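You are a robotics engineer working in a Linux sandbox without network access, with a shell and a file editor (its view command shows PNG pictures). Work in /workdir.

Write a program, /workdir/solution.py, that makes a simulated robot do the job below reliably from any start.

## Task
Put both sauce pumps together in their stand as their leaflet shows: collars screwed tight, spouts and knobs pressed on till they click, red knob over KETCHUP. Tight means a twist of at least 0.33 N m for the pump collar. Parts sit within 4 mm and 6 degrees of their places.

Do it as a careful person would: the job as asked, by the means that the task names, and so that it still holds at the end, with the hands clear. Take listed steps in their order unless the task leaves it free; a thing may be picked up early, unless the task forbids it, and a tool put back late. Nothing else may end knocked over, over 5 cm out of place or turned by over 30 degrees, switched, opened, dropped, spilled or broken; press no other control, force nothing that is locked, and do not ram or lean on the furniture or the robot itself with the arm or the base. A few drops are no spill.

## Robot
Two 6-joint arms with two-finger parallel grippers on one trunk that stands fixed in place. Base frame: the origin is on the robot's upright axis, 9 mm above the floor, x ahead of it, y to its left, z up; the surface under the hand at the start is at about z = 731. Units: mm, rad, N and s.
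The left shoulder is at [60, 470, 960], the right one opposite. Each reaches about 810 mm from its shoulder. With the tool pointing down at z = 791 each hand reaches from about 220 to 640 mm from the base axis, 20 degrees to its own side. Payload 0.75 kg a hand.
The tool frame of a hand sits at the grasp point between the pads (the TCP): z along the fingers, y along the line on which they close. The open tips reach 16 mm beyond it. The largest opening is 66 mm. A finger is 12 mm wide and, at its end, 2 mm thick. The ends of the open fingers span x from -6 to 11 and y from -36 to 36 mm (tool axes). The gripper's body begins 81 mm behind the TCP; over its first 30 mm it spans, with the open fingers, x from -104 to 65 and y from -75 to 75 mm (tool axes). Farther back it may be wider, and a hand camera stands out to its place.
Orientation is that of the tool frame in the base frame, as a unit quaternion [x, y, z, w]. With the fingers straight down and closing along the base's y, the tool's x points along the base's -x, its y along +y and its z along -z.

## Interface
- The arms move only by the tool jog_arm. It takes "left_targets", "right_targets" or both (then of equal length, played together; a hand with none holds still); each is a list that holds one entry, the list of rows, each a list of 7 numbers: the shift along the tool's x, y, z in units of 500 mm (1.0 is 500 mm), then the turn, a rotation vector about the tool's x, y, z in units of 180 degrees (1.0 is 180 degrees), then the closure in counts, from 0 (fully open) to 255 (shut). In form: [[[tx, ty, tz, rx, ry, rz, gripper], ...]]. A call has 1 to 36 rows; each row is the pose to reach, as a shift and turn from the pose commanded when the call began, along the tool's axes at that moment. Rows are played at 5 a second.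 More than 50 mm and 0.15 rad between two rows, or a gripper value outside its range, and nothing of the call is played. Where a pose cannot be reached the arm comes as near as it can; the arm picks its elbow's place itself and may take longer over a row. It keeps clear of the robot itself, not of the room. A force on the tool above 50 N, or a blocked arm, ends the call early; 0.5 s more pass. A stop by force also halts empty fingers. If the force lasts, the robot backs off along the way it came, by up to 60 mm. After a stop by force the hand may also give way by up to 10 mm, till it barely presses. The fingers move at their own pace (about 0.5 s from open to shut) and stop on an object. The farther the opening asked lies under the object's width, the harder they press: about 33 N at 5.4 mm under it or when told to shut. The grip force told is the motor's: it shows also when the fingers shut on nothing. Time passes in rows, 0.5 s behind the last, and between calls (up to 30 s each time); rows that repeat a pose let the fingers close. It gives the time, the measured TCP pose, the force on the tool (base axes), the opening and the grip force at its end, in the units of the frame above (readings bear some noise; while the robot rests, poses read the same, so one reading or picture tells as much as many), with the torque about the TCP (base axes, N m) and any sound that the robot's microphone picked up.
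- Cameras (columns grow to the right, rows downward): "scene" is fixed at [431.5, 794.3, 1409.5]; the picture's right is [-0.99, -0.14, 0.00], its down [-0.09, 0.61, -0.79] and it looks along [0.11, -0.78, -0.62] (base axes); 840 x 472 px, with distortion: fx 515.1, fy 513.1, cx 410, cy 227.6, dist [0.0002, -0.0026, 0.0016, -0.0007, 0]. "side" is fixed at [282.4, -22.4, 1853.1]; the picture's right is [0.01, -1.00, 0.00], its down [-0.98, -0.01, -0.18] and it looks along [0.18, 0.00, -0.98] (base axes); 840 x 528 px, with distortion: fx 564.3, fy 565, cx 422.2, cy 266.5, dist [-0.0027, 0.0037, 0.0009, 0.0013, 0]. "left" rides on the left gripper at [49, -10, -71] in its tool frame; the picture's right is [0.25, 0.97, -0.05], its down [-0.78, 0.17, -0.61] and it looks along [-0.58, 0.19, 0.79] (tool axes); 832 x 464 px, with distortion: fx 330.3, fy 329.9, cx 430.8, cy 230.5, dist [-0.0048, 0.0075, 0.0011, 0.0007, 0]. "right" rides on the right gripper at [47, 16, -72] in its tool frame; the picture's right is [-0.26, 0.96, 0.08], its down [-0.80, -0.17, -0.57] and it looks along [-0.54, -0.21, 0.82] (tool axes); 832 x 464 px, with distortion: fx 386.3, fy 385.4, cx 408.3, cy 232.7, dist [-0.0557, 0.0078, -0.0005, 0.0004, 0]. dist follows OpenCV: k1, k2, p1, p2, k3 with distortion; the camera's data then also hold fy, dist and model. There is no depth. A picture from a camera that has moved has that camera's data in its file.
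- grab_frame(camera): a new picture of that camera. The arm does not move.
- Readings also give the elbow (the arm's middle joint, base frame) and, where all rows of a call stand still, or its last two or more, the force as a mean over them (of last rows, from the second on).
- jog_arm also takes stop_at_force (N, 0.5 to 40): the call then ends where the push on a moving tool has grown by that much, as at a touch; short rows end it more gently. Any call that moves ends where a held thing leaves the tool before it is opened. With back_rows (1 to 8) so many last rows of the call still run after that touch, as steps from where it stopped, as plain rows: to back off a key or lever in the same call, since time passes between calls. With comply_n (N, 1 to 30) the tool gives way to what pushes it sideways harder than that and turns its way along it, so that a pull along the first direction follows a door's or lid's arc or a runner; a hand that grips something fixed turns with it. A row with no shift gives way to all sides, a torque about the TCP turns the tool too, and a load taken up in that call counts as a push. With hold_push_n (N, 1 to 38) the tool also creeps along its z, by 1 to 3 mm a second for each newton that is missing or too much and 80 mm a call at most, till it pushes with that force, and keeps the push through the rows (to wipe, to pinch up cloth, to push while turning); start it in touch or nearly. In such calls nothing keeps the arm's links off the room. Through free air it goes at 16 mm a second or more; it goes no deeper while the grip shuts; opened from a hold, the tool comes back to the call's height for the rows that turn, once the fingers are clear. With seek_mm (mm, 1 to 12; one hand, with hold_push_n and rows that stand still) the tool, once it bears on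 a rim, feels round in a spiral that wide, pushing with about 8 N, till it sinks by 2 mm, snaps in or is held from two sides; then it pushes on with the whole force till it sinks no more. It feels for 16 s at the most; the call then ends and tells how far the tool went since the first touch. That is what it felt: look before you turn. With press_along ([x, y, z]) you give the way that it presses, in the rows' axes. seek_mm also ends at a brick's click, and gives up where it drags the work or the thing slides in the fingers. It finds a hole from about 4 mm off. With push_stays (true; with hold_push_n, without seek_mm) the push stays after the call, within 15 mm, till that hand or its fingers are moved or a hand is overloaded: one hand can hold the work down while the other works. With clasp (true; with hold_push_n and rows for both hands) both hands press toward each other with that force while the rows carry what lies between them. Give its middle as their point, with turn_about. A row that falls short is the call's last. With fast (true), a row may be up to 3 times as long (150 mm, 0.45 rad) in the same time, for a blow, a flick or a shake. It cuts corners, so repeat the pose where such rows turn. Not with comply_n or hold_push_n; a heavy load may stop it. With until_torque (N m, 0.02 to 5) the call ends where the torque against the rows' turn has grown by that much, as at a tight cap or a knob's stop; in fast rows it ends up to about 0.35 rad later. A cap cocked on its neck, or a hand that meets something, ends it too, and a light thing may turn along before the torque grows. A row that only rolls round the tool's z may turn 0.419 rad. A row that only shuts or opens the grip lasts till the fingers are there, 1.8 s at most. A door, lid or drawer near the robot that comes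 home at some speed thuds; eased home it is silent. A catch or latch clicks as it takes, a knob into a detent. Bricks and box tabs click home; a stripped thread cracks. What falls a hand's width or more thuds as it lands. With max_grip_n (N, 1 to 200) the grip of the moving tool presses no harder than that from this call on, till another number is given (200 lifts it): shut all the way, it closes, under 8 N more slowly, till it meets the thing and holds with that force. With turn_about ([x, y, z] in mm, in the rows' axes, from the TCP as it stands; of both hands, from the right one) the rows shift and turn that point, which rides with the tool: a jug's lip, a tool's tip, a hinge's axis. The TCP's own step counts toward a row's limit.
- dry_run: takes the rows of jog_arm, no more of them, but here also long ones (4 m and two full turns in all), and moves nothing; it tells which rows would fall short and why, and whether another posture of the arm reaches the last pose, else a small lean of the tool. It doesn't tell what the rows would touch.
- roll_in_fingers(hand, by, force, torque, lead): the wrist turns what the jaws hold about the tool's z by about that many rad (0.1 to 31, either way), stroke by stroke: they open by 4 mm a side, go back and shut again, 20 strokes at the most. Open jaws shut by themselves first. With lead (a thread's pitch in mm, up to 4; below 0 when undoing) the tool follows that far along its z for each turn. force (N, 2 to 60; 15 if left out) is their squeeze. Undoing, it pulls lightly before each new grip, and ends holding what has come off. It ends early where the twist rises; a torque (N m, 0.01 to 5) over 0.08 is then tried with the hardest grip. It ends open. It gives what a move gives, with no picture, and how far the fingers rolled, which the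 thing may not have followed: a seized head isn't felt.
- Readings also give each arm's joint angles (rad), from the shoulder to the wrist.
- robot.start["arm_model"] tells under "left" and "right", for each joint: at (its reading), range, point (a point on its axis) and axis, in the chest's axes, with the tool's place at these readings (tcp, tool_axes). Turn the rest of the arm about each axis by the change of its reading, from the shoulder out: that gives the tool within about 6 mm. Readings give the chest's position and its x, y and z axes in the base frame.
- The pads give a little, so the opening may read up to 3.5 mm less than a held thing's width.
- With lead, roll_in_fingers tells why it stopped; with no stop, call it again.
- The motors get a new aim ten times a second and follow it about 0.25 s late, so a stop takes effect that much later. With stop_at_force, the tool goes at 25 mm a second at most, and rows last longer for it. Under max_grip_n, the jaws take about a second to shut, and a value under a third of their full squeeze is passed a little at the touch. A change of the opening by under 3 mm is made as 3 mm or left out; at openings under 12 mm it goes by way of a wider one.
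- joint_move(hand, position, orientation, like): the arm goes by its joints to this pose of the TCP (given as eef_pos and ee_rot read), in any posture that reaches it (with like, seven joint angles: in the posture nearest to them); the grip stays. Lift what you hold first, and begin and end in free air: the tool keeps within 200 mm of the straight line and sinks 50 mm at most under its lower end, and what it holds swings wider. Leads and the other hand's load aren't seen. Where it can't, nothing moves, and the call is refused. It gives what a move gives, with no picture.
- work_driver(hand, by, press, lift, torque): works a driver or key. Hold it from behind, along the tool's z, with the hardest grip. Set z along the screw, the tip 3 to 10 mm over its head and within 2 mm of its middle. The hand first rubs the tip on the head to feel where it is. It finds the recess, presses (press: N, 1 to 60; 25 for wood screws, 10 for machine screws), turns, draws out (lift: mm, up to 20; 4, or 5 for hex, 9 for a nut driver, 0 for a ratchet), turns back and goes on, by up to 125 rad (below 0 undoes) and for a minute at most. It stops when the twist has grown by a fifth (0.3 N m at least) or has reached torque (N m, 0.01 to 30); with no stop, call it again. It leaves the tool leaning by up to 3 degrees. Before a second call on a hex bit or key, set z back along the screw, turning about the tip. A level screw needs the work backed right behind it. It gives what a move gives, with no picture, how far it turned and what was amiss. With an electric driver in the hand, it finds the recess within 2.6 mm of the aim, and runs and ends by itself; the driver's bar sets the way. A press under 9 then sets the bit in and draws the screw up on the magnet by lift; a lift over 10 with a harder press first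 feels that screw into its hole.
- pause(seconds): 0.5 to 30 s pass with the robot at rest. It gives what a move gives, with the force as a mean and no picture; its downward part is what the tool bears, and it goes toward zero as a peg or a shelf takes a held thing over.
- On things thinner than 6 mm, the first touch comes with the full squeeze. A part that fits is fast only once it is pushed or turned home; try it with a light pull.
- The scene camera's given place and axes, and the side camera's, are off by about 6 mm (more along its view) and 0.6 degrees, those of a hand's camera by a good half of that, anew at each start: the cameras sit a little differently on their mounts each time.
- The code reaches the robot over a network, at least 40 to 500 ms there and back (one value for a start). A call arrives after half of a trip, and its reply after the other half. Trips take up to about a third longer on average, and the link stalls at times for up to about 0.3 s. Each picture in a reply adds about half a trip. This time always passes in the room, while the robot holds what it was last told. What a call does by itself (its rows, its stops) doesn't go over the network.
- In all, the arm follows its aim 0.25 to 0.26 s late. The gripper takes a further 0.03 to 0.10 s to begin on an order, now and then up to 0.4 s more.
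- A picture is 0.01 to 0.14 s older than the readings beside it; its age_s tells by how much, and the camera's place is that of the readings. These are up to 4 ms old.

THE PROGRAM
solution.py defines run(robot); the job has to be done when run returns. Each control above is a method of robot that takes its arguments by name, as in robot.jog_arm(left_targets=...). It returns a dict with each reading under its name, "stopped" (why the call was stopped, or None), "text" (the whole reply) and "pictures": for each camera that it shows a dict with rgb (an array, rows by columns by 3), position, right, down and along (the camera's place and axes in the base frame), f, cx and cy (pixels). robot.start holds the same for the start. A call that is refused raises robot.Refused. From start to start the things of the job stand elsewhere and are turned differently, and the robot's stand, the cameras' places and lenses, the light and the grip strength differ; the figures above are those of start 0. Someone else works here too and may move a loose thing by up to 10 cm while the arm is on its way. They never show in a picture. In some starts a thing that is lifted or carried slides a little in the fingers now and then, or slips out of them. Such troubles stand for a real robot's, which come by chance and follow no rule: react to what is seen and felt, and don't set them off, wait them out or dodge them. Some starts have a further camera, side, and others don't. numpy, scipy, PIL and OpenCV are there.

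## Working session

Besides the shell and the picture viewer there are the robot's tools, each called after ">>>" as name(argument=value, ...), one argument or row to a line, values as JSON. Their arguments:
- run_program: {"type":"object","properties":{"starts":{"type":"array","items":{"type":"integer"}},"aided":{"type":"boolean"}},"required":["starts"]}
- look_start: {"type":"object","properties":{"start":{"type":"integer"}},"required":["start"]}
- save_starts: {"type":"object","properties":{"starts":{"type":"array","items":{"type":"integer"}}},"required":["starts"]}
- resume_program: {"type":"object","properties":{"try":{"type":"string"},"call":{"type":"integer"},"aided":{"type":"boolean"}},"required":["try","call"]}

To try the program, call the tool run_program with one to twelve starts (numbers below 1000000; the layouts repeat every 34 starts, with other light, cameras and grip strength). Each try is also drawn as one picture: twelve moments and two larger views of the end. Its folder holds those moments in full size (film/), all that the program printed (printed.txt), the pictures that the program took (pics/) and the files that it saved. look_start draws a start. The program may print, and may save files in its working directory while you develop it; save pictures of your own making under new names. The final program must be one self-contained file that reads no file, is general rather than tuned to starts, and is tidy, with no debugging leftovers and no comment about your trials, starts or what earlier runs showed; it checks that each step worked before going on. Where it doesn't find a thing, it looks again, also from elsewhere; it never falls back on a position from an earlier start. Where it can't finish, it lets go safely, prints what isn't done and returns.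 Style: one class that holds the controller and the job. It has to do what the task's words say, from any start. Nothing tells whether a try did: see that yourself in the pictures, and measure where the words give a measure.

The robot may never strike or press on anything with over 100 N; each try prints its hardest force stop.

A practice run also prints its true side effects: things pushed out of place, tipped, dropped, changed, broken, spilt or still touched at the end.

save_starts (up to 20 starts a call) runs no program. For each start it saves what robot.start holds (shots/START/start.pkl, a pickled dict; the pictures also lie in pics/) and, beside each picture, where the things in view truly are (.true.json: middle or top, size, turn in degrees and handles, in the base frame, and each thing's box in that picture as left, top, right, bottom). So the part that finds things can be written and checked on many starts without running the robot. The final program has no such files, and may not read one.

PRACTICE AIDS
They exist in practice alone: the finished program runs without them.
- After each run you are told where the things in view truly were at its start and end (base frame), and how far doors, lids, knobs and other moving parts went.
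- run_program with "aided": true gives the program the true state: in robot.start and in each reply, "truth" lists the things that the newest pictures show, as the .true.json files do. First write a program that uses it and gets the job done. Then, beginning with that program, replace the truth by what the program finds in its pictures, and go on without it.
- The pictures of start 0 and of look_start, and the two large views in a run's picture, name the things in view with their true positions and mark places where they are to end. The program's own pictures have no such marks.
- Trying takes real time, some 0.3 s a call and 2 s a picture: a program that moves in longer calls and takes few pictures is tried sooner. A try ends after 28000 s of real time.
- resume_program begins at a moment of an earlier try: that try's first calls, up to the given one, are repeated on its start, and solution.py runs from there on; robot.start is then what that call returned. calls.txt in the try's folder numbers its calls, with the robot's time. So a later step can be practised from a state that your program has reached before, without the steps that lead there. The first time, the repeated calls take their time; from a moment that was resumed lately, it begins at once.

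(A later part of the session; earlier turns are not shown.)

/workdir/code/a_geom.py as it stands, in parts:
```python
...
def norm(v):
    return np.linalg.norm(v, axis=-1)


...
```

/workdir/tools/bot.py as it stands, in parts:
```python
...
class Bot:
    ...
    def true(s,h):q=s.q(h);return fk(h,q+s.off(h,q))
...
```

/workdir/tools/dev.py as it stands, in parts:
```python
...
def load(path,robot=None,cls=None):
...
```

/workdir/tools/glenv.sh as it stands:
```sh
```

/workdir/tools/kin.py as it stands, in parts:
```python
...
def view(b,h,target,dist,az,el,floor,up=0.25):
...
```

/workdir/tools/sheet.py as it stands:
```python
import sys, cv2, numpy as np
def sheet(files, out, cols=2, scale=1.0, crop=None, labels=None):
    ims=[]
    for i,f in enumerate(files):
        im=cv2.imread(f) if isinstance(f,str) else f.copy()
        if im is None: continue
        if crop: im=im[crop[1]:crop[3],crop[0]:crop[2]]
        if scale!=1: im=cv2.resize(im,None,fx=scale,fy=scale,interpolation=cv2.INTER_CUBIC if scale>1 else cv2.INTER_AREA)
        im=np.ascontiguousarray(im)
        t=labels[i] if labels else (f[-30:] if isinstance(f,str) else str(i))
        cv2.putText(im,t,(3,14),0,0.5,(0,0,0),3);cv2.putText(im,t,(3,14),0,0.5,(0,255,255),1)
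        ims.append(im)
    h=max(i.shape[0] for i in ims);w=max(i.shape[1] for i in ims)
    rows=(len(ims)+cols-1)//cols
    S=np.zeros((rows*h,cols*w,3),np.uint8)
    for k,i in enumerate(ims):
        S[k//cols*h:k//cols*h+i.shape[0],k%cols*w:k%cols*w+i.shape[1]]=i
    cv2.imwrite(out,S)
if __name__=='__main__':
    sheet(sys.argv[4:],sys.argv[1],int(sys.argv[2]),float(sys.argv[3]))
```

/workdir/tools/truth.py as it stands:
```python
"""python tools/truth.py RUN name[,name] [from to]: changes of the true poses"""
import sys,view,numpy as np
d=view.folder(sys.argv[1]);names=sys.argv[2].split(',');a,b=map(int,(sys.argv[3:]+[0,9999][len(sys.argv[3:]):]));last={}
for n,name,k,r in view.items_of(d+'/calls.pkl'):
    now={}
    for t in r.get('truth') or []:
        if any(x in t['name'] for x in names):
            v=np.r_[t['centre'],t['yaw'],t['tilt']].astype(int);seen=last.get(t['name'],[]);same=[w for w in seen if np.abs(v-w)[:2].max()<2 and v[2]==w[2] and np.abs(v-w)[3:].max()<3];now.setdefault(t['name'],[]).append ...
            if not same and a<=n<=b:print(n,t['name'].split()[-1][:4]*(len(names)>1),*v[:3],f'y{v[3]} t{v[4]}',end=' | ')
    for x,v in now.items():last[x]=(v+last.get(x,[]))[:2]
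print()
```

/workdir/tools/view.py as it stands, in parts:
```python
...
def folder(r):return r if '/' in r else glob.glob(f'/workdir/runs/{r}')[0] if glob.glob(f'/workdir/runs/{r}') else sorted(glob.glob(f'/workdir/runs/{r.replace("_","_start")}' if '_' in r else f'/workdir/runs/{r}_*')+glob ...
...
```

```bash
cd /workdir && . tools/env.sh && D=$(python -c "import view;print(view.folder('021_71'))") && grep  " xx \| real " $D/trace.txt | sed -E 's/ +/ /g' | cut -c1-110 | tr '\n' '|' | cut -c1-3000; echo; ts_ 021_71 832 1020 140 | head -150
```

```text
 22 32.7 real 1.3| 48 94.1 xx check_seat RuntimeError('the pan is not in its place')| 48 94.1 xx insert RuntimeError('the pan is not in its place')| 84 158.4 real 4.7| 111 210.2 real 5.9| 144 264.8 real 7.1| 170 304.8 real 7.9| 216 389.1 real 9.7| 263 472.8 real 11.5| 292 522.1 real 12.7| 316 558.9 real 13.5| 337 591.7 real 14.1| 363 633.9 real 14.9| 376 660.4 xx hop Refused('it found no way there; nothing moved')| 393 684.3 real 16.0| 426 739.9 real 17.5| 463 803.8 real 20.0| 494 852.4 real 21.8| 506 879.1 xx hop Refused('it found no way there; nothing moved')| 535 915.6 real 23.8| 605 1099.7 real 34.4| 648 1167.2 real 37.1| 719 1358.0 real 48.4| 750 1405.5 real 49.8| 765 1431.7 real 50.7| 813 1510.9 real 52.5| 828 1533.1 real 53.5| 847 1571.5 xx approach RuntimeError('the way to the spout is blocked')| 847 1571.5 xx pick RuntimeError('the way to the spout is blocked')| 863 1603.6 xx approach RuntimeError('the way to the spout is blocked')| 863 1603.6 xx pick RuntimeError('the way to the spout is blocked')| 895 1666.2 xx set_down RuntimeError('the spout does not go in')| 918 1707.3 xx set_down RuntimeError('the spout does not go in')| 943 1752.5 xx set_down RuntimeError('the spout does not go in')| 954 1774.8 xx approach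 RuntimeError('the way to the spout is blocked')| 954 1774.8 xx pick RuntimeError('the way to the spout is blocked')| 998 1844.3 real 62.0|1014 1874.3 real 62.8|1048 1933.6 real 64.3|

832 look L stand 0.62 spo32:0.57
833 glide L [594.3 370.5 765.4] t5 a-30 err [-1.2 0.4 0.5] F [-2.1 -0.3 3. ] w 21.7
834 glide L [594.3 370.5 765.4] t5 a-30 err [-1.7 0.7 -0. ] F [-8.3 0.8 2.3] w 21.7
835 glide L [594.3 370.5 765.4] t5 a-30 err [0.1 0.2 0.6] F [-9.1 1.2 1.3] w 21.7
836 open_to L 0.00 -> 7.6
837 glide L [594.3 370.5 800.4] t5 a-30 err [-0.3 0.6 -0.5] F [1.1 0.3 -4.5] w 7.6
838 look L stand 0.66 spo32:0.50 held [625.3 329.6 789.6] tilt 93.1 yaw 17.8
838 set_down L arr(1, 4, 4)
840 look L stand 0.57 spo31:0.29 spo32:0.59 held [370.4 -28.4 774.3] tilt 90.1 yaw -29.8
841 glide L [374.8 23.2 759.6] t5 a-22 err [-0.3 -0.7 -0.1] F [-5.2 6.6 2. ] w 7.6
842 open_to L 21.79 -> 21.7
843 glide L [372.9 23.1 801.5] t5 a-24 err [0.6 -0.3 2.7] F [3.1 -4.9 -3.3] w 21.7
844 look L stand 0.70 spo32:0.67
844 pose_in spout [-92.2 15.8 -21.6 -243.1 -68.7 -99.2] 0.6666666666666666
844 plan spout#32 [596.9 32.1 844.2] t180 a-90 6 -> {cost=16.23 arm=right grip=1194 spot=None} 
844 pick R spout#32 1194
844 park left
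847 look R stand 0.60 spo32:0.53
847 xx approach RuntimeError('the way to the spout is blocked')
847 xx pick RuntimeError('the way to the spout is blocked')
847 recover
847 pose_in spout [-94.3 15.2 -22.9 -245.3 -67.2 -99.6] 0.5294117647058824
847 plan spout#32 [596.9 32.1 844.2] t180 a-91 8 -> {cost=30.13 arm=right grip=264 spot=[371.3 -283.7 746.7] t90 a7} 
847 pick R spout#32 264
849 look R stand 0.55 sta1:0.18 spo32:0.35
849 find stand#1 0.43 [627.3 -16.8 745.8] tilt 0.1 yaw 2.4
850 glide R [377. -1.2 774.4] t10 a-70 err [-0.8 -0.3 -0.4] F [-7.3 -12.4 2.4] w 33.1
851 look R stand 0.53 sta1:0.12 spo32:0.30
852 glide R [377.4 -2.5 762.3] t10 a-70 err [0. 0.6 0. ] F [0.3 0.8 2.7] w 33.1
853 open_to R 0.00 -> 14.4
854 glide R [377.4 -2.5 797.3] t10 a-70 err [0.3 0. -1. ] F [0.2 0.5 -4. ] w 14.4
855 look R stand 0.64 sta1:0.29 spo32:0.56 held [365.6 -27.2 788.2] tilt 98.4 yaw -35.2
855 set_down R arr(1, 4, 4)
857 look R stand 0.64 spo32:0.56 held [371.6 -284.8 773.6] tilt 89.1 yaw -87.0
858 glide R [396.7 -279.8 759.3] t6 a-77 err [-0.1 0.1 2.2] F [-2.2 -2. 3.3] w 14.4
859 open_to R 32.73 -> 32.7
860 glide R [396.2 -277.8 802.1] t6 a-77 err [-1.6 0.1 -1.4] F [-0.5 -0.5 -4.2] w 32.7
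861 look R stand 0.77 spo32:0.64
861 pose_in spout [-79.3 63.9 -66. -238. -342.1 -96.4] 0.6363636363636364
861 plan spout#32 [598. 33. 843.6] t180 a-91 10 -> {cost=15.57 arm=right grip=1194 spot=None} 
861 pick R spout#32 1194
863 look R stand 0.53 spo32:0.33
863 xx approach RuntimeError('the way to the spout is blocked')
863 xx pick RuntimeError('the way to the spout is blocked')
863 recover
863 pose_in spout [-82.1 64.2 -65.8 -240.6 -342. -96.4] 0.328125
863 plan spout#32 [598.1 33.4 843.6] t180 a-90 12 -> {cost=30.02 arm=right grip=297 spot=[631.7 -369.7 745.1] t180 a-90} 
863 pick R spout#32 297
865 look R stand 0.45 spo32:0.34
866 glide R [409.5 -280.1 770.8] t39 a174 err [0. 1.3 0.2] F [-5.9 -2.1 2.2] w 25.5
867 look R stand 0.23 spo32:0.35
868 glide R [403.8 -279.5 755.4] t41 a176 err [-0.6 0.2 0.8] F [-5.2 -1.7 3.5] w 25.5
869 open_to R 0.00 -> 14.4
870 glide R [403.8 -279.5 790.4] t41 a176 err [-0.3 -0.7 -0.4] F [5.8 2.5 -3.8] w 14.4
871 look R stand 0.36 spo32:0.46 held [372.2 -281.9 785.9] tilt 99.6 yaw -87.8
871 set_down R arr(1, 4, 4)
873 hop R [765.8 -403.1 927.1] t69 a13 err [-4.6 18.2 3.6] 
876 look R stand 0.51 sta1:0.26 pan23:0.19 gra24:0.50 spo31:0.46 spo32:0.24 held [632.3 -369.2 771.4] tilt 0.8 yaw -27.8
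877 glide R [630.4 -379.2 792.5] t60 a77 err [1. -0.2 -0.5] F [-8.9 2.4 2. ] w 14.4
878 glide R [630.4 -379.2 792.5] t60 a77 err [0.5 -0.5 0.1] F [9.5 -2.3 -4.9] w 14.4
879 look R stand 0.47 sta1:0.07 pan23:0.19 gra24:0.21 spo31:0.38 spo32:0.27 held [632.2 -370.1 763.1] tilt 0.2 yaw -27.6
880 glide R [630.4 -379.2 782.2] t60 a77 err [3.5 0. 7.1] F [-6.2 0.4 5.9] w 14.4
880 wiggle R [630.2 -379.5 784.3] t61 a77
882 look R stand 0.46 sta1:0.05 gra24:0.31 spo31:0.34 spo32:0.48 held [633.3 -370. 758.4] tilt 1.3 yaw -27.7
882 find stand#1 0.41 [636. -16.4 745.8] tilt 0.1 yaw 2.1 
883 glide R [630.3 -379.2 793.6] t60 a76 err [1. 0.4 2.5] F [9. -1.5 -6.1] w 14.4
884 glide R [630.3 -379.2 793.6] t60 a76 err [0.4 -0.1 1.4] F [4. -1.1 0.1] w 14.4
885 look R stand 0.54 sta1:0.21 pan23:0.32 gra24:0.17 spo31:0.56 spo32:0.25 held [632. -369.7 763.8] tilt 0.2 yaw -27.8
886 glide R [630.3 -379.2 783.3] t60 a76 err [2.2 0.5 6.2] F [-9.4 0.8 6.8] w 14.4
886 wiggle R [630.3 -379.5 784.5] t60 a76
888 look R stand 0.45 sta1:0.21 pan23:0.23 gra24:0.17 spo31:0.34 spo32:0.44 held [632.9 -369.9 758.3] tilt 0.4 yaw -27.6
889 glide R [630.3 -379.5 793.5] t60 a76 err [0.3 1. -0.8] F [9.4 -2.4 -4.6] w 14.4
890 glide R [630.3 -379.5 793.5] t60 a76 err [-0.4 1. 1.7] F [-2.2 0.9 -2.7] w 14.4
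891 glide R [630.3 -379.5 793.5] t60 a76 err [0.4 0.6 0.6] F [-3. 0.5 1.4] w 14.4
892 look R stand 0.49 sta1:0.30 pan23:0.19 gra24:0.07 spo31:0.46 spo32:0.26 held [632.1 -369. 763. ] tilt 0.2 yaw -27.5
893 glide R [630.4 -379.5 783.2] t60 a76 err [1.5 0.9 5.9] F [-10.1 1.3 7.1] w 14.4
893 wiggle R [630.1 -379.7 784.2] t61 a76
895 look R stand 0.44 sta1:0.22 pan23:0.05 gra24:0.04 spo31:0.32 spo32:0.36 held [634. -369.8 758.4] tilt 1.6 yaw -28.1
895 xx set_down RuntimeError('the spout does not go in')
895 recover
896 glide R [632.2 -380.1 809.5] t61 a76 err [-0.1 0.4 0.1] F [9.2 -0.3 -4.1] w 14.4
896 set_down R arr(1, 4, 4)
898 look R stand 0.59 sta1:0.51 pan23:0.24 gra24:0.27 spo31:0.45 spo32:0.36 held [631.3 -371.6 773. ] tilt 1.1 yaw -28.1
899 glide R [630.4 -379.4 793.4] t58 a77 err [-0.6 -0.8 0.9] F [-8.6 -0.1 3. ] w 14.4
900 glide R [630.4 -379.4 793.4] t58 a77 err [-0.6 -0.8 0.9] F [-7.9 1. 2.5] w 14.4
901 glide R [630.4 -379.4 793.4] t58 a77 err [-0.2 0.5 0.3] F [-7.6 0.5 2.9] w 14.4
902 look R stand 0.52 sta1:0.28 pan23:0.26 gra24:0.11 spo31:0.51 spo32:0.24 held [631.5 -368.6 762.7] tilt 0.5 yaw -27.7
903 glide R [630.4 -379.4 783.1] t58 a77 err [2.5 0.6 6.5] F [-8.6 0.2 7.9] w 14.4
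903 wiggle R [630.2 -379.7 784.6] t59 a77
905 look R stand 0.51 sta1:0.24 pan23:0.20 gra24:0.00 spo31:0.44 spo32:0.40 held [633.3 -370.3 758.3] tilt 1.4 yaw -28.0
906 glide R [630.5 -379.6 793.3] t61 a77 err [0.9 0.7 -0.3] F [-2.1 1.1 2.1] w 14.4
907 glide R [630.5 -379.6 793.3] t61 a77 err [-1.1 0.5 -0.4] F [-0.6 0.1 -3.5] w 14.4
908 glide R [630.5 -379.6 793.3] t61 a77 err [-0.3 -0. 0.9] F [5.8 -1.2 -4.8] w 14.4
909 look R stand 0.50 sta1:0.24 pan23:0.10 gra24:0.15 spo31:0.41 spo32:0.24 held [631.5 -369.3 763.3] tilt 0.1 yaw -27.2
910 glide R [630.5 -379.6 783.1] t61 a77 err [2.4 0.3 6.1] F [-5.9 -0.4 5.2] w 14.4
910 wiggle R [630.3 -379.9 784.2] t62 a77
912 look R stand 0.44 sta1:0.11 pan23:0.04 gra24:0.14 spo31:0.41 spo32:0.30 held [633.7 -369.3 758.5] tilt 1.2 yaw -28.1
913 glide R [630.6 -379.5 793. ] t61 a77 err [1. 0.2 2.3] F [4.2 -0.2 -4.6] w 14.4
914 glide R [630.6 -379.5 793. ] t61 a77 err [0.6 0.2 0.2] F [-6.3 0.7 3.6] w 14.4
915 look R stand 0.52 sta1:0.25 gra24:0.07 spo31:0.47 spo32:0.31 held [632.7 -368.8 762.5] tilt 0.8 yaw -27.7
916 glide R [630.7 -379.4 782.8] t61 a77 err [2.3 0.3 6.1] F [-9.4 0.3 7.3] w 14.4
916 wiggle R [630.4 -379.8 783.9] t61 a77
918 look R stand 0.45 sta1:0.30 pan23:0.08 gra24:0.15 spo31:0.32 spo32:0.38 held [634.9 -368.6 758.5] tilt 2.8 yaw -27.6
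918 xx set_down RuntimeError('the spout does not go in')
918 recover
919 glide R [632.9 -379.7 809.2] t62 a77 err [1.1 -0.2 0.5] F [9.1 -1. -5.9] w 14.4
919 set_down R arr(96, 4, 4)
922 look R stand 0.54 spo31:0.28 spo32:0.28 held [631.5 -368.6 774.2] tilt 0.2 yaw -117.5
923 glide R [621.4 -368.9 793.4] t59 a-13 err [-0.2 0.1 -0.7] F [-4.6 -1.5 3.2] w 14.4
924 look R stand 0.52 spo31:0.40 spo32:0.26 held [631.6 -370.1 761.8] tilt 0.1 yaw -117.2
925 glide R [622.1 -369. 783.1] t59 a-13 err [2.4 0.2 6.4] F [-6.3 -2.4 8.7] w 14.4
925 wiggle R [621.6 -368.9 784.5] t60 a-13
927 look R stand 0.51 spo31:0.31 spo32:0.31 held [633.5 -369.9 758.9] tilt 1.4 yaw -117.7
928 glide R [622.6 -368.7 792.8] t60 a-13 err [-0.9 -0.3 0.5] F [5.3 1.5 -6. ] w 14.4
929 glide R [622.6 -368.7 792.8] t60 a-13 err [-1.1 1.4 -0.6] F [-2.5 -0.4 2.4] w 14.4
930 glide R [622.6 -368.7 792.8] t60 a-13 err [-0.7 -0.6 -0.6] F [-4. -0.6 1.9] w 14.4
931 glide R [622.6 -368.7 792.8] t60 a-13 err [-0.6 -1.2 0.2] F [-4.3 -1.9 2.3] w 14.4
932 look R stand 0.54 spo31:0.39 spo32:0.28 held [631.5 -371.3 762.6] tilt 0.0 yaw -117.6
933 glide R [622.7 -368.7 792.8] t60 a-13 err [-0.1 0.8 0.2] F [-4.1 -0.9 3. ] w 14.4
934 glide R [622.7 -368.7 792.8] t60 a-13 err [-0.6 0.3 -0.3] F [-3.3 -0.5 -0.8] w 14.4
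935 look R stand 0.51 spo31:0.28 spo32:0.36 held [631.6 -369.8 762. ] tilt 0.7 yaw -117.0
936 glide R [622.7 -368.6 782.4] t60 a-13 err [2.1 -0.1 6.5] F [-5.7 -2.1 7.4] w 14.4
936 wiggle R [622.2 -368.6 783.9] t61 a-13
938 look R stand 0.48 spo31:0.36 spo32:0.24 held [635. -370.3 758.7] tilt 1.5 yaw -117.7
939 glide R [622.8 -368.7 792.7] t60 a-13 err [0.6 0.1 1. ] F [5.5 1.6 -6.1] w 14.4
940 look R stand 0.50 spo31:0.36 spo32:0.20 held [633.4 -370.5 763.3] tilt 0.2 yaw -117.4
941 glide R [622.9 -368.7 782.4] t60 a-13 err [1.7 0. 6.2] F [-5.5 -2.4 7.7] w 14.4
941 wiggle R [622.4 -368.6 783.6] t61 a-13
943 look R stand 0.47 spo31:0.32 spo32:0.32 held [633.4 -369.6 758.3] tilt 2.3 yaw -116.8
943 xx set_down RuntimeError('the spout does not go in')
943 recover
944 glide R [624.3 -368.1 808.8] t62 a-13 err [0. -0.1 -0.6] F [4.9 1.5 -6.3] w 14.4
944 set_down R arr(96, 4, 4)
946 hop R [586.5 -256.4 828.1] t42 a28 err [-6.7 3.8 -10.7] 
948 look R stand 0.52 spo32:0.45 held [372.6 -281.1 774.7] tilt 89.1 yaw -87.9
949 glide R [400.9 -283.2 756.9] t28 a168 err [1.5 0.6 0.4] F [-6.8 -2.3 3. ] w 14.4
950 open_to R 26.00 -> 25.5
951 glide R [412.6 -284.8 797.7] t29 a168 err [-0.9 0.3 -1.5] F [-0.5 -0.2 -2.9] w 25.5
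952 look R stand 0.47 spo32:0.33
952 pose_in spout [-78. 62.9 -65.3 -231.9 -347.5 -99.8] 0.3333333333333333
952 plan spout#32 [599.6 36. 843.9] t180 a-85 14 -> {cost=15.42 arm=right grip=1194 spot=None} 
952 pick R spout#32 1194
954 look R stand 0.49 spo32:0.37
954 xx approach RuntimeError('the way to the spout is blocked')
954 xx pick RuntimeError('the way to the spout is blocked')
954 recover
954 pose_in spout [-81.6 64.5 -65. -236.7 -342.2 -100.9] 0.36923076923076925
954 plan spout#32 [598.2 34.4 843.8] t180 a-85 16 -> {cost=39.93 arm=right grip=265 spot=[370.9 -283.7 746.6] t90 a7} 
954 pick R spout#32 265
956 look R stand 0.74 spo32:0.50
```

```bash
cd /workdir && . tools/env.sh && python tools/view.py 021_71 847,851,879,882,892,927 mode=or cols=4 px=380 && sed -n 1,200p code/a_geom.py | grep -n -i -A12 "HOLDERS" | head -60
```

```text
(no output)
```

View /workdir/v/a.png

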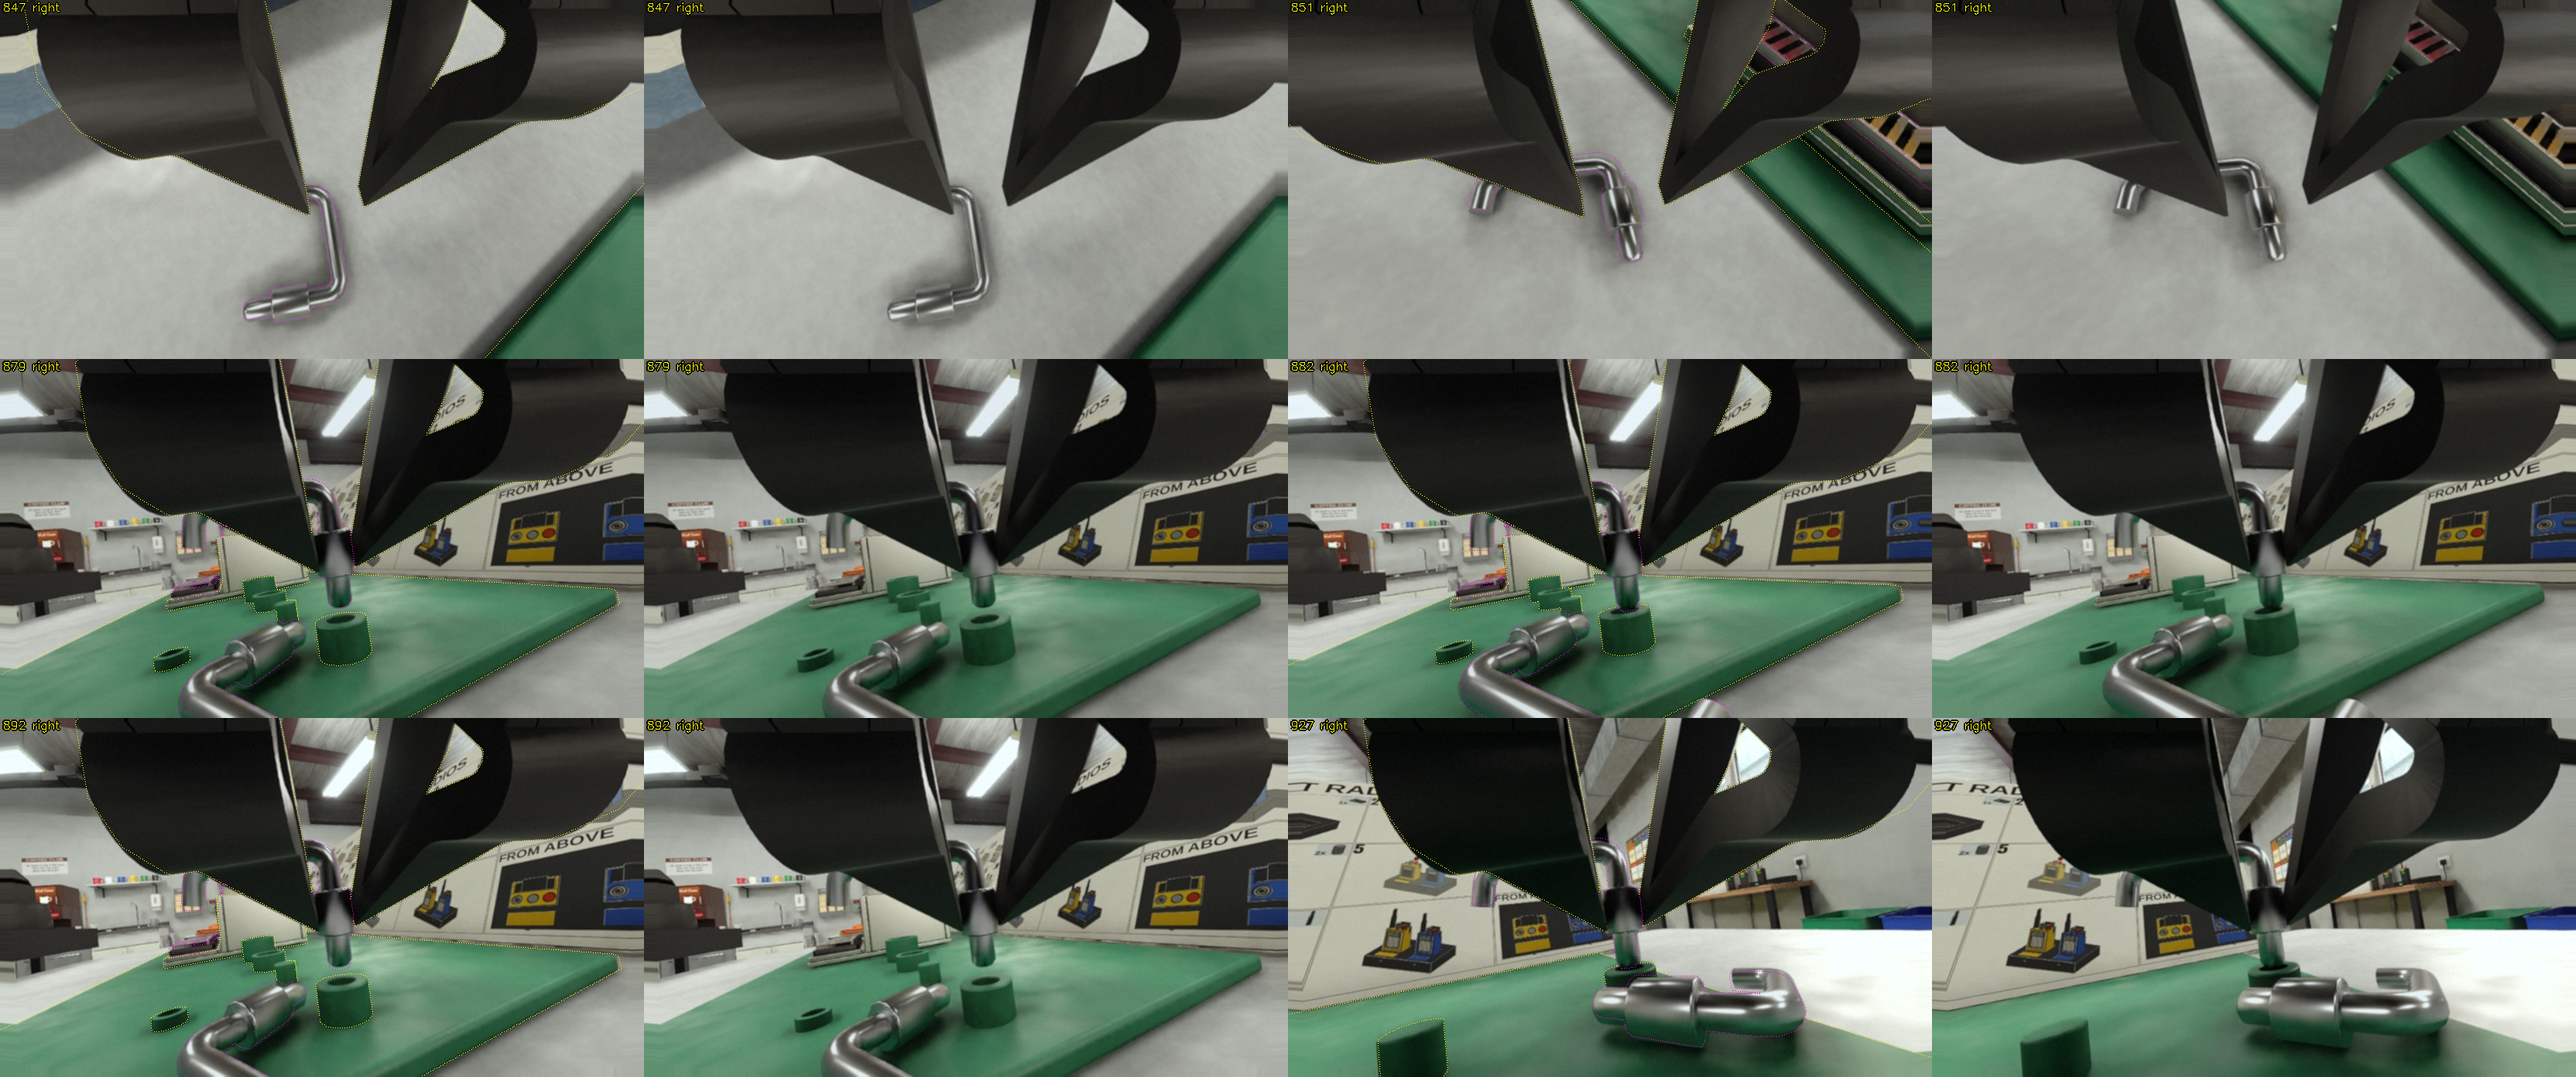

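```bash
cd /workdir && . tools/env.sh && grep -n -A4 "^HOLDERS" code/*.py | head; grep -h "plan spout.*t180 a[-0-9]*} *" runs/0{18,19,20,21}*/trace.txt -H | sed -E 's/ +/ /g' | cut -c1-200; grep -n '"spout"' code/a_geom.py | head; python tools/truth.py 021_71 spout 870 900 | head -20
```

```text
code/a_geom.py:217:HOLDERS = [(x, side * y, outer, inner, height) for side in (1, -1) for x, y, outer, inner, height in (
code/a_geom.py-218-    (-19.7, 175.2, 18, 15, 24), (-19.7, 240.3, 14.4, 11.5, 13.6), (-19.7, 305.3, 6.7, 0, 13.6),
code/a_geom.py-219-    (-11.6, 375.5, 11, 5.7, 13.9), (-81.8, 325.4, 7.3, 4.7, 5))]
code/a_geom.py-220-PIECES = {
code/a_geom.py-221-    "mat": [lathe([(0, -8.2), (0, -1.5), (-1.5, 0), (None, 0)], L.mat, (-19.9, 0), (159.9, 410.2), 4)],
runs/019_start4/trace.txt: 296 644.5 plan spout#31 [532.1 -96.6 848.1] t180 a-87 6 -> {cost=15.29 arm=right grip=236 spot=[ 542.3 -404.4 748. ] t180 a-87} (0.3s)
runs/021_start71/trace.txt: 863 1603.6 plan spout#32 [598.1 33.4 843.6] t180 a-90 12 -> {cost=30.02 arm=right grip=297 spot=[ 631.7 -369.7 745.1] t180 a-90} 
runs/021_start75/trace.txt: 766 1288.3 plan spout#32 [553.9 42.1 851.4] t180 a160 4 -> {cost=23.35 arm=left grip=299 spot=[553.3 342.5 752.2] t180 a160} 
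runs/021_start75/trace.txt:1002 1604.9 plan spout#31 [562. -60. 851.3] t180 a161 4 -> {cost=11.74 arm=right grip=730 spot=[ 599.8 -362.6 752.7] t180 a161} 
246:    "spout": [lathe([(None, 0), (3.5, 0), (4.6, 1.5), (4.6, 14.3), (8.5, 14.3), (8.5, 33), (None, 33)],
870  395 -253 777 y64 t92 | 871  395 -253 778 y64 t92 | 872  757 -399 875 y176 t17 | 873  774 -377 919 y-166 t24 | 874  611 -359 800 y-116 t8 | 875  608 -358 800 y-116 t8 | 877  609 -359 791 y-116 t8 | 879  608 -359 792 y-116 t7 | 880  611 -359 788 y-116 t8 | 881  609 -360 788 y-116 t8 | 883  608 -358 794 y-116 t7 | 884  608 -359 793 y-116 t7 | 886  610 -358 788 y-116 t7 | 889  608 -358 791 y-116 t7 | 890  607 -358 793 y-116 t7 | 891  608 -358 792 y-116 t7 | 893  609 -358 788 y-116 t7 | 894  610 -360 788 y-116 t7 | 896  609 -359 808 y-116 t8 | 897  607 -362 802 y-116 t6 | 899  607 -360 793 y-115 t5 | 
```

```bash
cd /workdir && . tools/env.sh && python tools/view.py 021_71 879,882,892,895 zoom=632,-369,760 r=22 mode=r cols=4 px=330
```

```text
(no output)
```

View /workdir/v/a.png

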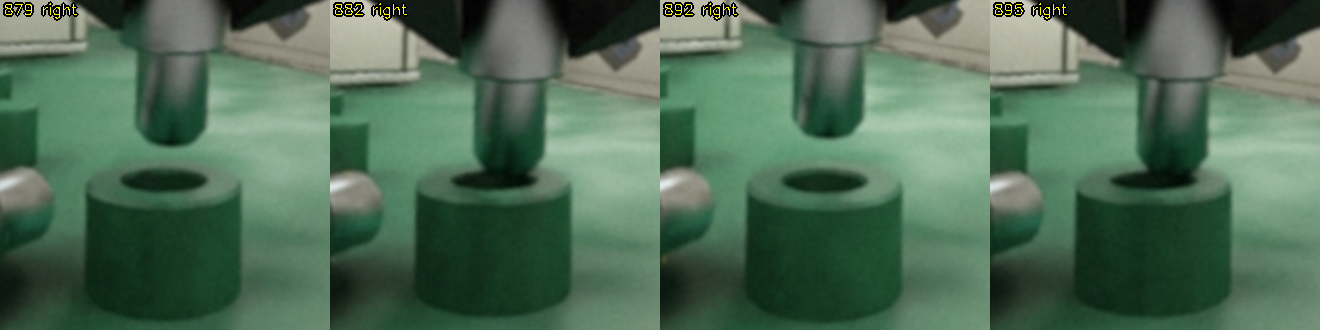

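```bash
cd /workdir && . tools/env.sh && cat tools/truth.py | head -30; python - <<'E'
import json,glob,collections,numpy as np
t=[]
for d in sorted(glob.glob('shots/*')):
    seen={}
    for f in glob.glob(d+'/**/*.true.json',recursive=True):
        j=json.load(open(f)); j=j if isinstance(j,list) else j.get('things',j)
        for x in j:
            if 'spout' in x['name']: seen[x['name']+str(x.get('middle'))]=x
    t+=list(seen.values())
print(len(t),t[0])
E
python tools/truth.py 021_71 spout 830 872; python tools/truth.py 021_71 spout 948 1050
```

```text
"""python tools/truth.py RUN name[,name] [from to]: changes of the true poses"""
import sys,view,numpy as np
d=view.folder(sys.argv[1]);names=sys.argv[2].split(',');a,b=map(int,(sys.argv[3:]+[0,9999][len(sys.argv[3:]):]));last={}
for n,name,k,r in view.items_of(d+'/calls.pkl'):
    now={}
    for t in r.get('truth') or []:
        if any(x in t['name'] for x in names):
            v=np.r_[t['centre'],t['yaw'],t['tilt']].astype(int);seen=last.get(t['name'],[]);same=[w for w in seen if np.abs(v-w)[:2].max()<2 and v[2]==w[2] and np.abs(v-w)[3:].max()<3];now.setdefault(t['name'],[]).append(same[0] if same else v)
            if not same and a<=n<=b:print(n,t['name'].split()[-1][:4]*(len(names)>1),*v[:3],f'y{v[3]} t{v[4]}',end=' | ')
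    for x,v in now.items():last[x]=(v+last.get(x,[]))[:2]
print()
54 {'name': 'pump spout', 'centre': [587.0, 340.0, 747.0], 'size': [16.0, 73.0, 56.0], 'yaw': 145.0, 'tilt': 95, 'foot_top_z': [737.0, 758.0], 'box': [477, 249, 508, 297]}
836  596 342 753 y158 t93 | 837  595 343 786 y159 t92 | 838  595 343 787 y159 t92 | 839  359 7 772 y161 t89 | 841  358 6 746 y164 t89 | 842  357 5 743 y118 t92 | 853  357 6 743 y133 t91 | 854  358 7 779 y133 t91 | 856  395 -256 771 y177 t82 | 858  395 -255 745 y175 t83 | 859  394 -254 743 y61 t92 | 869  395 -252 743 y64 t92 | 870  395 -253 777 y64 t92 | 871  395 -253 778 y64 t92 | 872  757 -399 875 y176 t17 | 
949  397 -255 745 y173 t89 | 950  398 -254 743 y60 t92 | 960  398 -254 743 y78 t91 | 961  400 -253 779 y80 t91 | 963  394 -257 769 y-179 t82 | 965  394 -256 746 y179 t84 | 966  395 -255 743 y62 t92 | 975  395 -255 776 y62 t92 | 976  395 -254 777 y62 t92 | 977  606 -105 1009 y-136 t25 | 978  620 -45 1028 y-123 t10 | 979  575 33 899 y-92 t1 | 983  573 31 889 y-92 t1 | 984  571 29 889 y-92 t1 | 985  570 29 888 y-92 t1 | 986  571 30 887 y-92 t1 | 989  573 29 877 y-92 t1 | 992  572 28 873 y-91 t1 | 993  572 29 871 y-92 t1 | 994  572 29 873 y-92 t1 | 995  570 30 869 y-96 t5 | 1007  569 29 871 y-91 t1 | 1009  568 30 870 y-91 t3 | 1010  568 30 869 y-92 t4 | 1012  570 29 870 y-92 t0 | 1021  612 -396 783 y-42 t88 | 1024  788 -327 980 y-176 t76 | 1025  783 -252 1006 y-160 t54 | 1026  573 -72 897 y-91 t1 | 1030  576 -73 889 y-91 t1 | 1031  576 -75 888 y-90 t1 | 1033  576 -75 887 y-91 t1 | 1036  575 -74 886 y-90 t1 | 1039  575 -74 879 y-91 t1 | 1042  574 -74 874 y-91 t1 | 1043  574 -74 871 y-91 t1 | 1045  572 -73 869 y-90 t5 | 
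```

```bash
cd /workdir && . tools/env.sh && python - <<'E'
import pickle,glob,numpy as np,view
np.set_printoptions(precision=3,suppress=True)
def items(f):
    f=open(f,'rb')
    while 1:
        try:yield pickle.load(f)
        except Exception:return
for run in ['021_71','021_75','019_4']:
    d=view.folder(run);last=None
    for L in items(d+'/looks.pkl'):
        mat=L['frames'][0][1]
        for s,T,size,fit,n,held in L['frames']:
            if s=='spout' and not held and fit and fit>.3 and abs(T[2,2])<.5 and np.linalg.norm(T[:3,3]-L['C'][:3,3])<190:
                M=np.linalg.inv(mat)@T;print(run,L['n'],n,'%.2f'%fit,M[2,:3],'%.1f'%(M[2,3]/size))
E
```

```text
021_71 173 32 0.59 [ 0.025 -0.996 -0.081] 10.7
021_71 175 32 0.66 [ 0.032 -0.997 -0.076] 10.6
021_71 179 32 0.58 [ 0.034 -0.996 -0.077] 10.7
021_71 339 31 0.55 [ 0.197 -0.98  -0.008] 9.8
021_71 341 31 0.53 [ 0.185 -0.983 -0.016] 10.0
021_71 370 32 0.66 [ 0.051 -0.997 -0.06 ] 10.8
021_71 375 32 0.67 [ 0.051 -0.997 -0.059] 10.8
021_71 397 31 0.39 [ 0.183 -0.983 -0.016] 10.0
021_71 401 31 0.38 [ 0.181 -0.983 -0.014] 10.0
021_71 467 31 0.45 [ 0.179 -0.984 -0.012] 9.9
021_71 725 31 0.48 [ 0.179 -0.984 -0.012] 9.9
021_71 729 31 0.38 [ 0.179 -0.984 -0.012] 9.9
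021_71 830 32 0.41 [ 0.044 -0.997 -0.067] 10.8
021_71 832 32 0.57 [ 0.052 -0.997 -0.065] 10.5
021_71 844 32 0.67 [ 0.077 -0.996 -0.046] -0.6
021_71 847 32 0.53 [ 0.104 -0.992 -0.078] 2.8
021_71 849 32 0.35 [ 0.129 -0.984 -0.121] 5.9
021_71 861 32 0.64 [ 0.091 -0.994 -0.066] 1.7
021_71 863 32 0.33 [ 0.116 -0.988 -0.102] 4.7
021_71 865 32 0.34 [ 0.098 -0.985 -0.14 ] 8.1
021_71 867 32 0.35 [ 0.117 -0.979 -0.17 ] 8.8
021_71 876 31 0.46 [ 0.178 -0.984 -0.012] 9.8
021_71 879 31 0.38 [ 0.178 -0.984 -0.011] 9.8
021_71 882 31 0.34 [ 0.178 -0.984 -0.01 ] 9.7
021_71 885 31 0.56 [ 0.178 -0.984 -0.01 ] 9.7
021_71 888 31 0.34 [ 0.178 -0.984 -0.009] 9.7
021_71 892 31 0.46 [ 0.178 -0.984 -0.009] 9.6
021_71 895 31 0.32 [ 0.178 -0.984 -0.008] 9.6
021_71 898 31 0.45 [ 0.177 -0.984 -0.008] 9.6
021_71 902 31 0.51 [ 0.177 -0.984 -0.007] 9.6
021_71 905 31 0.44 [ 0.177 -0.984 -0.007] 9.5
021_71 909 31 0.41 [ 0.177 -0.984 -0.007] 9.5
021_71 912 31 0.41 [ 0.177 -0.984 -0.006] 9.5
021_71 915 31 0.47 [ 0.177 -0.984 -0.006] 9.5
021_71 918 31 0.32 [ 0.176 -0.984 -0.005] 9.5
021_71 924 31 0.40 [ 0.176 -0.984 -0.005] 9.4
021_71 927 31 0.31 [ 0.176 -0.984 -0.004] 9.4
021_71 932 31 0.39 [ 0.176 -0.984 -0.003] 9.4
021_71 938 31 0.36 [ 0.176 -0.984 -0.002] 9.3
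021_71 940 31 0.36 [ 0.177 -0.984 -0.001] 9.3
021_71 943 31 0.32 [ 0.177 -0.984 -0.001] 9.3
021_71 952 32 0.33 [ 0.078 -0.996 -0.047] 0.8
021_71 954 32 0.37 [ 0.104 -0.989 -0.106] 2.7
021_71 956 32 0.50 [ 0.124 -0.978 -0.169] 7.1
021_71 958 32 0.32 [ 0.137 -0.963 -0.23 ] 11.1
021_71 968 32 0.58 [ 0.108 -0.993 -0.047] 2.3
021_71 970 32 0.35 [ 0.125 -0.99  -0.069] 4.9
021_71 1016 31 0.63 [ 0.167 -0.986  0.024] 9.3
021_71 1018 31 0.61 [ 0.152 -0.988  0.018] 8.9
021_75 163 31 0.56 [ 0.202 -0.955 -0.216] 16.4
021_75 284 32 0.78 [-0.052 -0.974  0.222] -4.7
021_75 288 32 0.87 [-0.051 -0.974  0.222] -4.8
021_75 305 31 0.55 [ 0.195 -0.96  -0.201] 15.9
021_75 307 31 0.55 [ 0.196 -0.96  -0.198] 15.8
021_75 309 31 0.67 [ 0.195 -0.961 -0.198] 15.8
021_75 311 31 0.59 [ 0.195 -0.961 -0.198] 15.8
021_75 315 31 0.62 [ 0.194 -0.961 -0.198] 15.8
021_75 363 31 0.67 [ 0.193 -0.961 -0.196] 15.7
021_75 373 31 0.62 [ 0.194 -0.962 -0.195] 15.6
021_75 375 31 0.85 [ 0.194 -0.962 -0.194] 15.6
021_75 377 31 0.97 [ 0.194 -0.962 -0.194] 15.6
021_75 387 31 0.51 [ 0.194 -0.962 -0.194] 15.6
021_75 389 31 0.88 [ 0.194 -0.962 -0.194] 15.6
021_75 391 31 0.89 [ 0.194 -0.962 -0.194] 15.6
021_75 395 31 0.73 [ 0.193 -0.962 -0.194] 15.5
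021_75 768 32 0.74 [-0.044 -0.982  0.183] -3.8
021_75 770 32 0.61 [-0.03  -0.986  0.162] -2.9
021_75 850 32 0.84 [ 0.051  0.999 -0.012] 8.8
021_75 852 32 0.78 [ 0.066  0.998 -0.019] 8.9
021_75 1007 31 0.69 [ 0.194 -0.961 -0.197] 16.0
021_75 1009 31 0.51 [ 0.2   -0.958 -0.205] 16.7
019_4 26 31 0.82 [ 0.066  0.995 -0.071] 11.7
019_4 31 31 0.82 [ 0.066  0.995 -0.069] 11.7
019_4 108 31 0.93 [ 0.055  0.997 -0.062] 10.6
019_4 110 31 0.93 [ 0.056  0.997 -0.062] 10.6
019_4 114 31 0.98 [ 0.055  0.997 -0.062] 10.6
019_4 284 31 0.73 [ 0.06   0.996 -0.065] 10.5
019_4 286 31 0.85 [ 0.073  0.996 -0.059] 10.4
019_4 296 31 0.78 [ 0.082  0.995 -0.057] 0.3
019_4 298 31 0.53 [ 0.073  0.993 -0.093] 3.4
019_4 300 31 0.38 [ 0.061  0.991 -0.12 ] 5.0
```

```bash
cd /workdir && . tools/env.sh && python - <<'E'
import json,glob,collections,numpy as np
sc=json.load(open('tools/scales.json'))
for n in range(34):
    seen={}
    for f in glob.glob(f'shots/{n}/**/*.true.json',recursive=True):
        j=json.load(open(f)); j=j if isinstance(j,list) else j.get('things',j)
        for x in j: seen[x['name']+str(x['centre'])]=x
    feet=collections.Counter(x['foot_top_z'][0] for x in seen.values() if x['tilt']<1 and 'ball' not in x['name'])
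    balls=sorted(x['centre'][2] for x in seen.values() if 'ball' in x['name'])
    m=[(x['size'][2],x['foot_top_z']) for x in seen.values() if 'mat' in x['name']]
    if len(balls)>1 and np.ptp(balls)>4 or n<2:print(n,round((sc[str(n)] if isinstance(sc,dict) else sc[n])/1.04,3),feet.most_common(3),balls,m)
E
grep -n "TABLE_Z\|-8\.2" code/*.py tools/*.py src/*.py | cut -c1-170
```

```text
0 0.947 [(741.0, 12)] [748.0, 748.0] []
1 0.958 [(758.0, 13)] [766.0, 766.0] []
9 0.943 [(751.0, 13)] [749.0, 759.0] []
14 0.94 [(747.0, 13)] [745.0, 755.0] []
21 0.931 [(750.0, 13)] [748.0, 757.0] []
26 0.943 [(751.0, 13)] [749.0, 758.0] []
code/a_geom.py:221:    "mat": [lathe([(0, -8.2), (0, -1.5), (-1.5, 0), (None, 0)], L.mat, (-19.9, 0), (159.9, 410.2), 4)],
code/d_parts.py:3:TABLE_Z, ROUND = -8.2, 24
code/d_parts.py:25:    "ground": [solid(-99, -1.5, at=(-19.9, 0), half=(159.9, 410.2)), solid(-999, TABLE_Z - 1.5, half=(999, 999))],
code/e_know.py:246:        return np.where((np.abs(points[..., :2] + (19.9, 0)) + margin < (159.9, 410.2)).all(-1), 0, TABLE_Z)
tools/geom0.py:191:    "mat": [lathe([(0, -8.2), (0, -1.5), (-1.5, 0), (None, 0)], L.mat, (-19.9, 0), (159.9, 410.2), 4)],
tools/render.py:52: 'table':[lathe(bev([(60,-35),(60,-8.2),(N,-8.2)],3),TABLE,half=(310,530),n=24)],
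tools/render.py:53: 'leaf1':[box(0,1.5,0,435,0,305,LEAF1),box(1.5,2,0,435,0,305,CARD)],'leaf2':[box(0,1.5,-435,0,0,305,LEAF2),box(1.5,2,-435,0,0,305,CARD)],'foot':[box(0,
tools/synth.py:26:    T=pose(about(Z,G(0,.25) if k in('pan','grate') and P(.8) else Un(0,6.28))@R);T[:2,3]=xy-apply(T,MESHES[k].middle)[:2];T[2,3]=-apply(T,MESHES[k].V)[:
src/a_geom.py:191:    "mat": [lathe([(0, -8.2), (0, -1.5), (-1.5, 0), (None, 0)], L.mat, (-19.9, 0), (159.9, 410.2), 4)],
```

```bash
cd /workdir && . tools/env.sh && for f in runs/0{15,16,17,18,19,20,21}*/trace.txt; do awk -v f=$f 'BEGIN{sub(/runs\//,"",f);sub(/\/trace.txt/,"",f);printf "%s:",f} / pick /&&!/xx/{p=$5;n=$1;k++} /!! /&&!/None heard: (snap|click)/{s=$0;sub(/.*!! /,"",s);printf " [%s pick#%d@%d: %d %s]",p,k,n,$1,substr(s,1,34)} END{print " picks",k}' $f; done
```

```text
015_start1: picks 2
015_start3: picks 2
015_start4: [grate#24 pick#2@42: 50 stopped in row 3 (right hand): the] [grate#24 pick#3@50: 59 stopped in row 3 (right hand): the] [grate#24 pick#4@59: 68 stopped in row 3 (right hand): the] [grate#24 pick#5@68: 78 stopped in row 3 (right hand): the] [grate#24 pick#6@78: 89 stopped in row 3 (right hand): the] [grate#24 pick#7@89: 98 stopped in row 3 (right hand): the] [grate#24 pick#8@98: 108 stopped in row 3 (right hand): the] [grate#24 pick#9@108: 118 stopped in row 3 (right hand): the] picks 12
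015_start6: [pan#23 pick#1@14: 23 stopped in row 8 (left hand): the ] picks 1
016_start18: [lid#27 pick#5@133: 144 stopped in row 5 (left hand): the ] picks 14
016_start20: [collar#36 pick#17@484: 645 stopped in row 14 (right hand): th] picks 17
016_start29: [ball#41 pick#10@251: 277 None heard: thud] [ball#42 pick#11@280: 311 None heard: thud] picks 20
016_start4: [collar#35 pick#18@707: 735 None heard: thud] [knob#39 pick#19@937: 1001 stopped in row 6 (right hand): the] [knob#39 pick#19@937: 1030 stopped in row 9 (right hand): the] [knob#39 pick#19@937: 1059 stopped in row 8 (right hand): the] picks 19
017_start20: picks 6
018_start20: picks 
018_start3: picks 
018_start4: picks 
018_start7: picks 
019_start20: picks 14
019_start3: picks 25
019_start4: picks 13
019_start7: picks 5
020_start69: picks 18
020_start74: [ball#41 pick#10@235: 254 None heard: thud] [ball#42 pick#11@257: 279 None heard: thud] picks 23
020_start78: [lid#27 pick#6@138: 150 stopped in row 5 (right hand): the] picks 18
020_start86: [pan#23 pick#1@22: 37 stopped in row 13 (left hand): the] [ball#41 pick#11@254: 276 None heard: thud] [ball#42 pick#12@279: 298 None heard: thud] picks 17
021_start69: [pan#23 pick#1@22: 31 stopped in row 25 (left hand): the] picks 10
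021_start71: picks 31
021_start75: [ball#41 pick#10@280: 300 None heard: thud] [ball#42 pick#12@307: 328 None heard: thud] [spout#32 pick#24@834: 841 stopped in row 6 (left hand): the ] picks 28
021_start86: [pan#23 pick#1@22: 29 stopped in row 5 (left hand): the ] [pan#23 pick#2@36: 94 stopped in row 10 (left hand): the] picks 3
```

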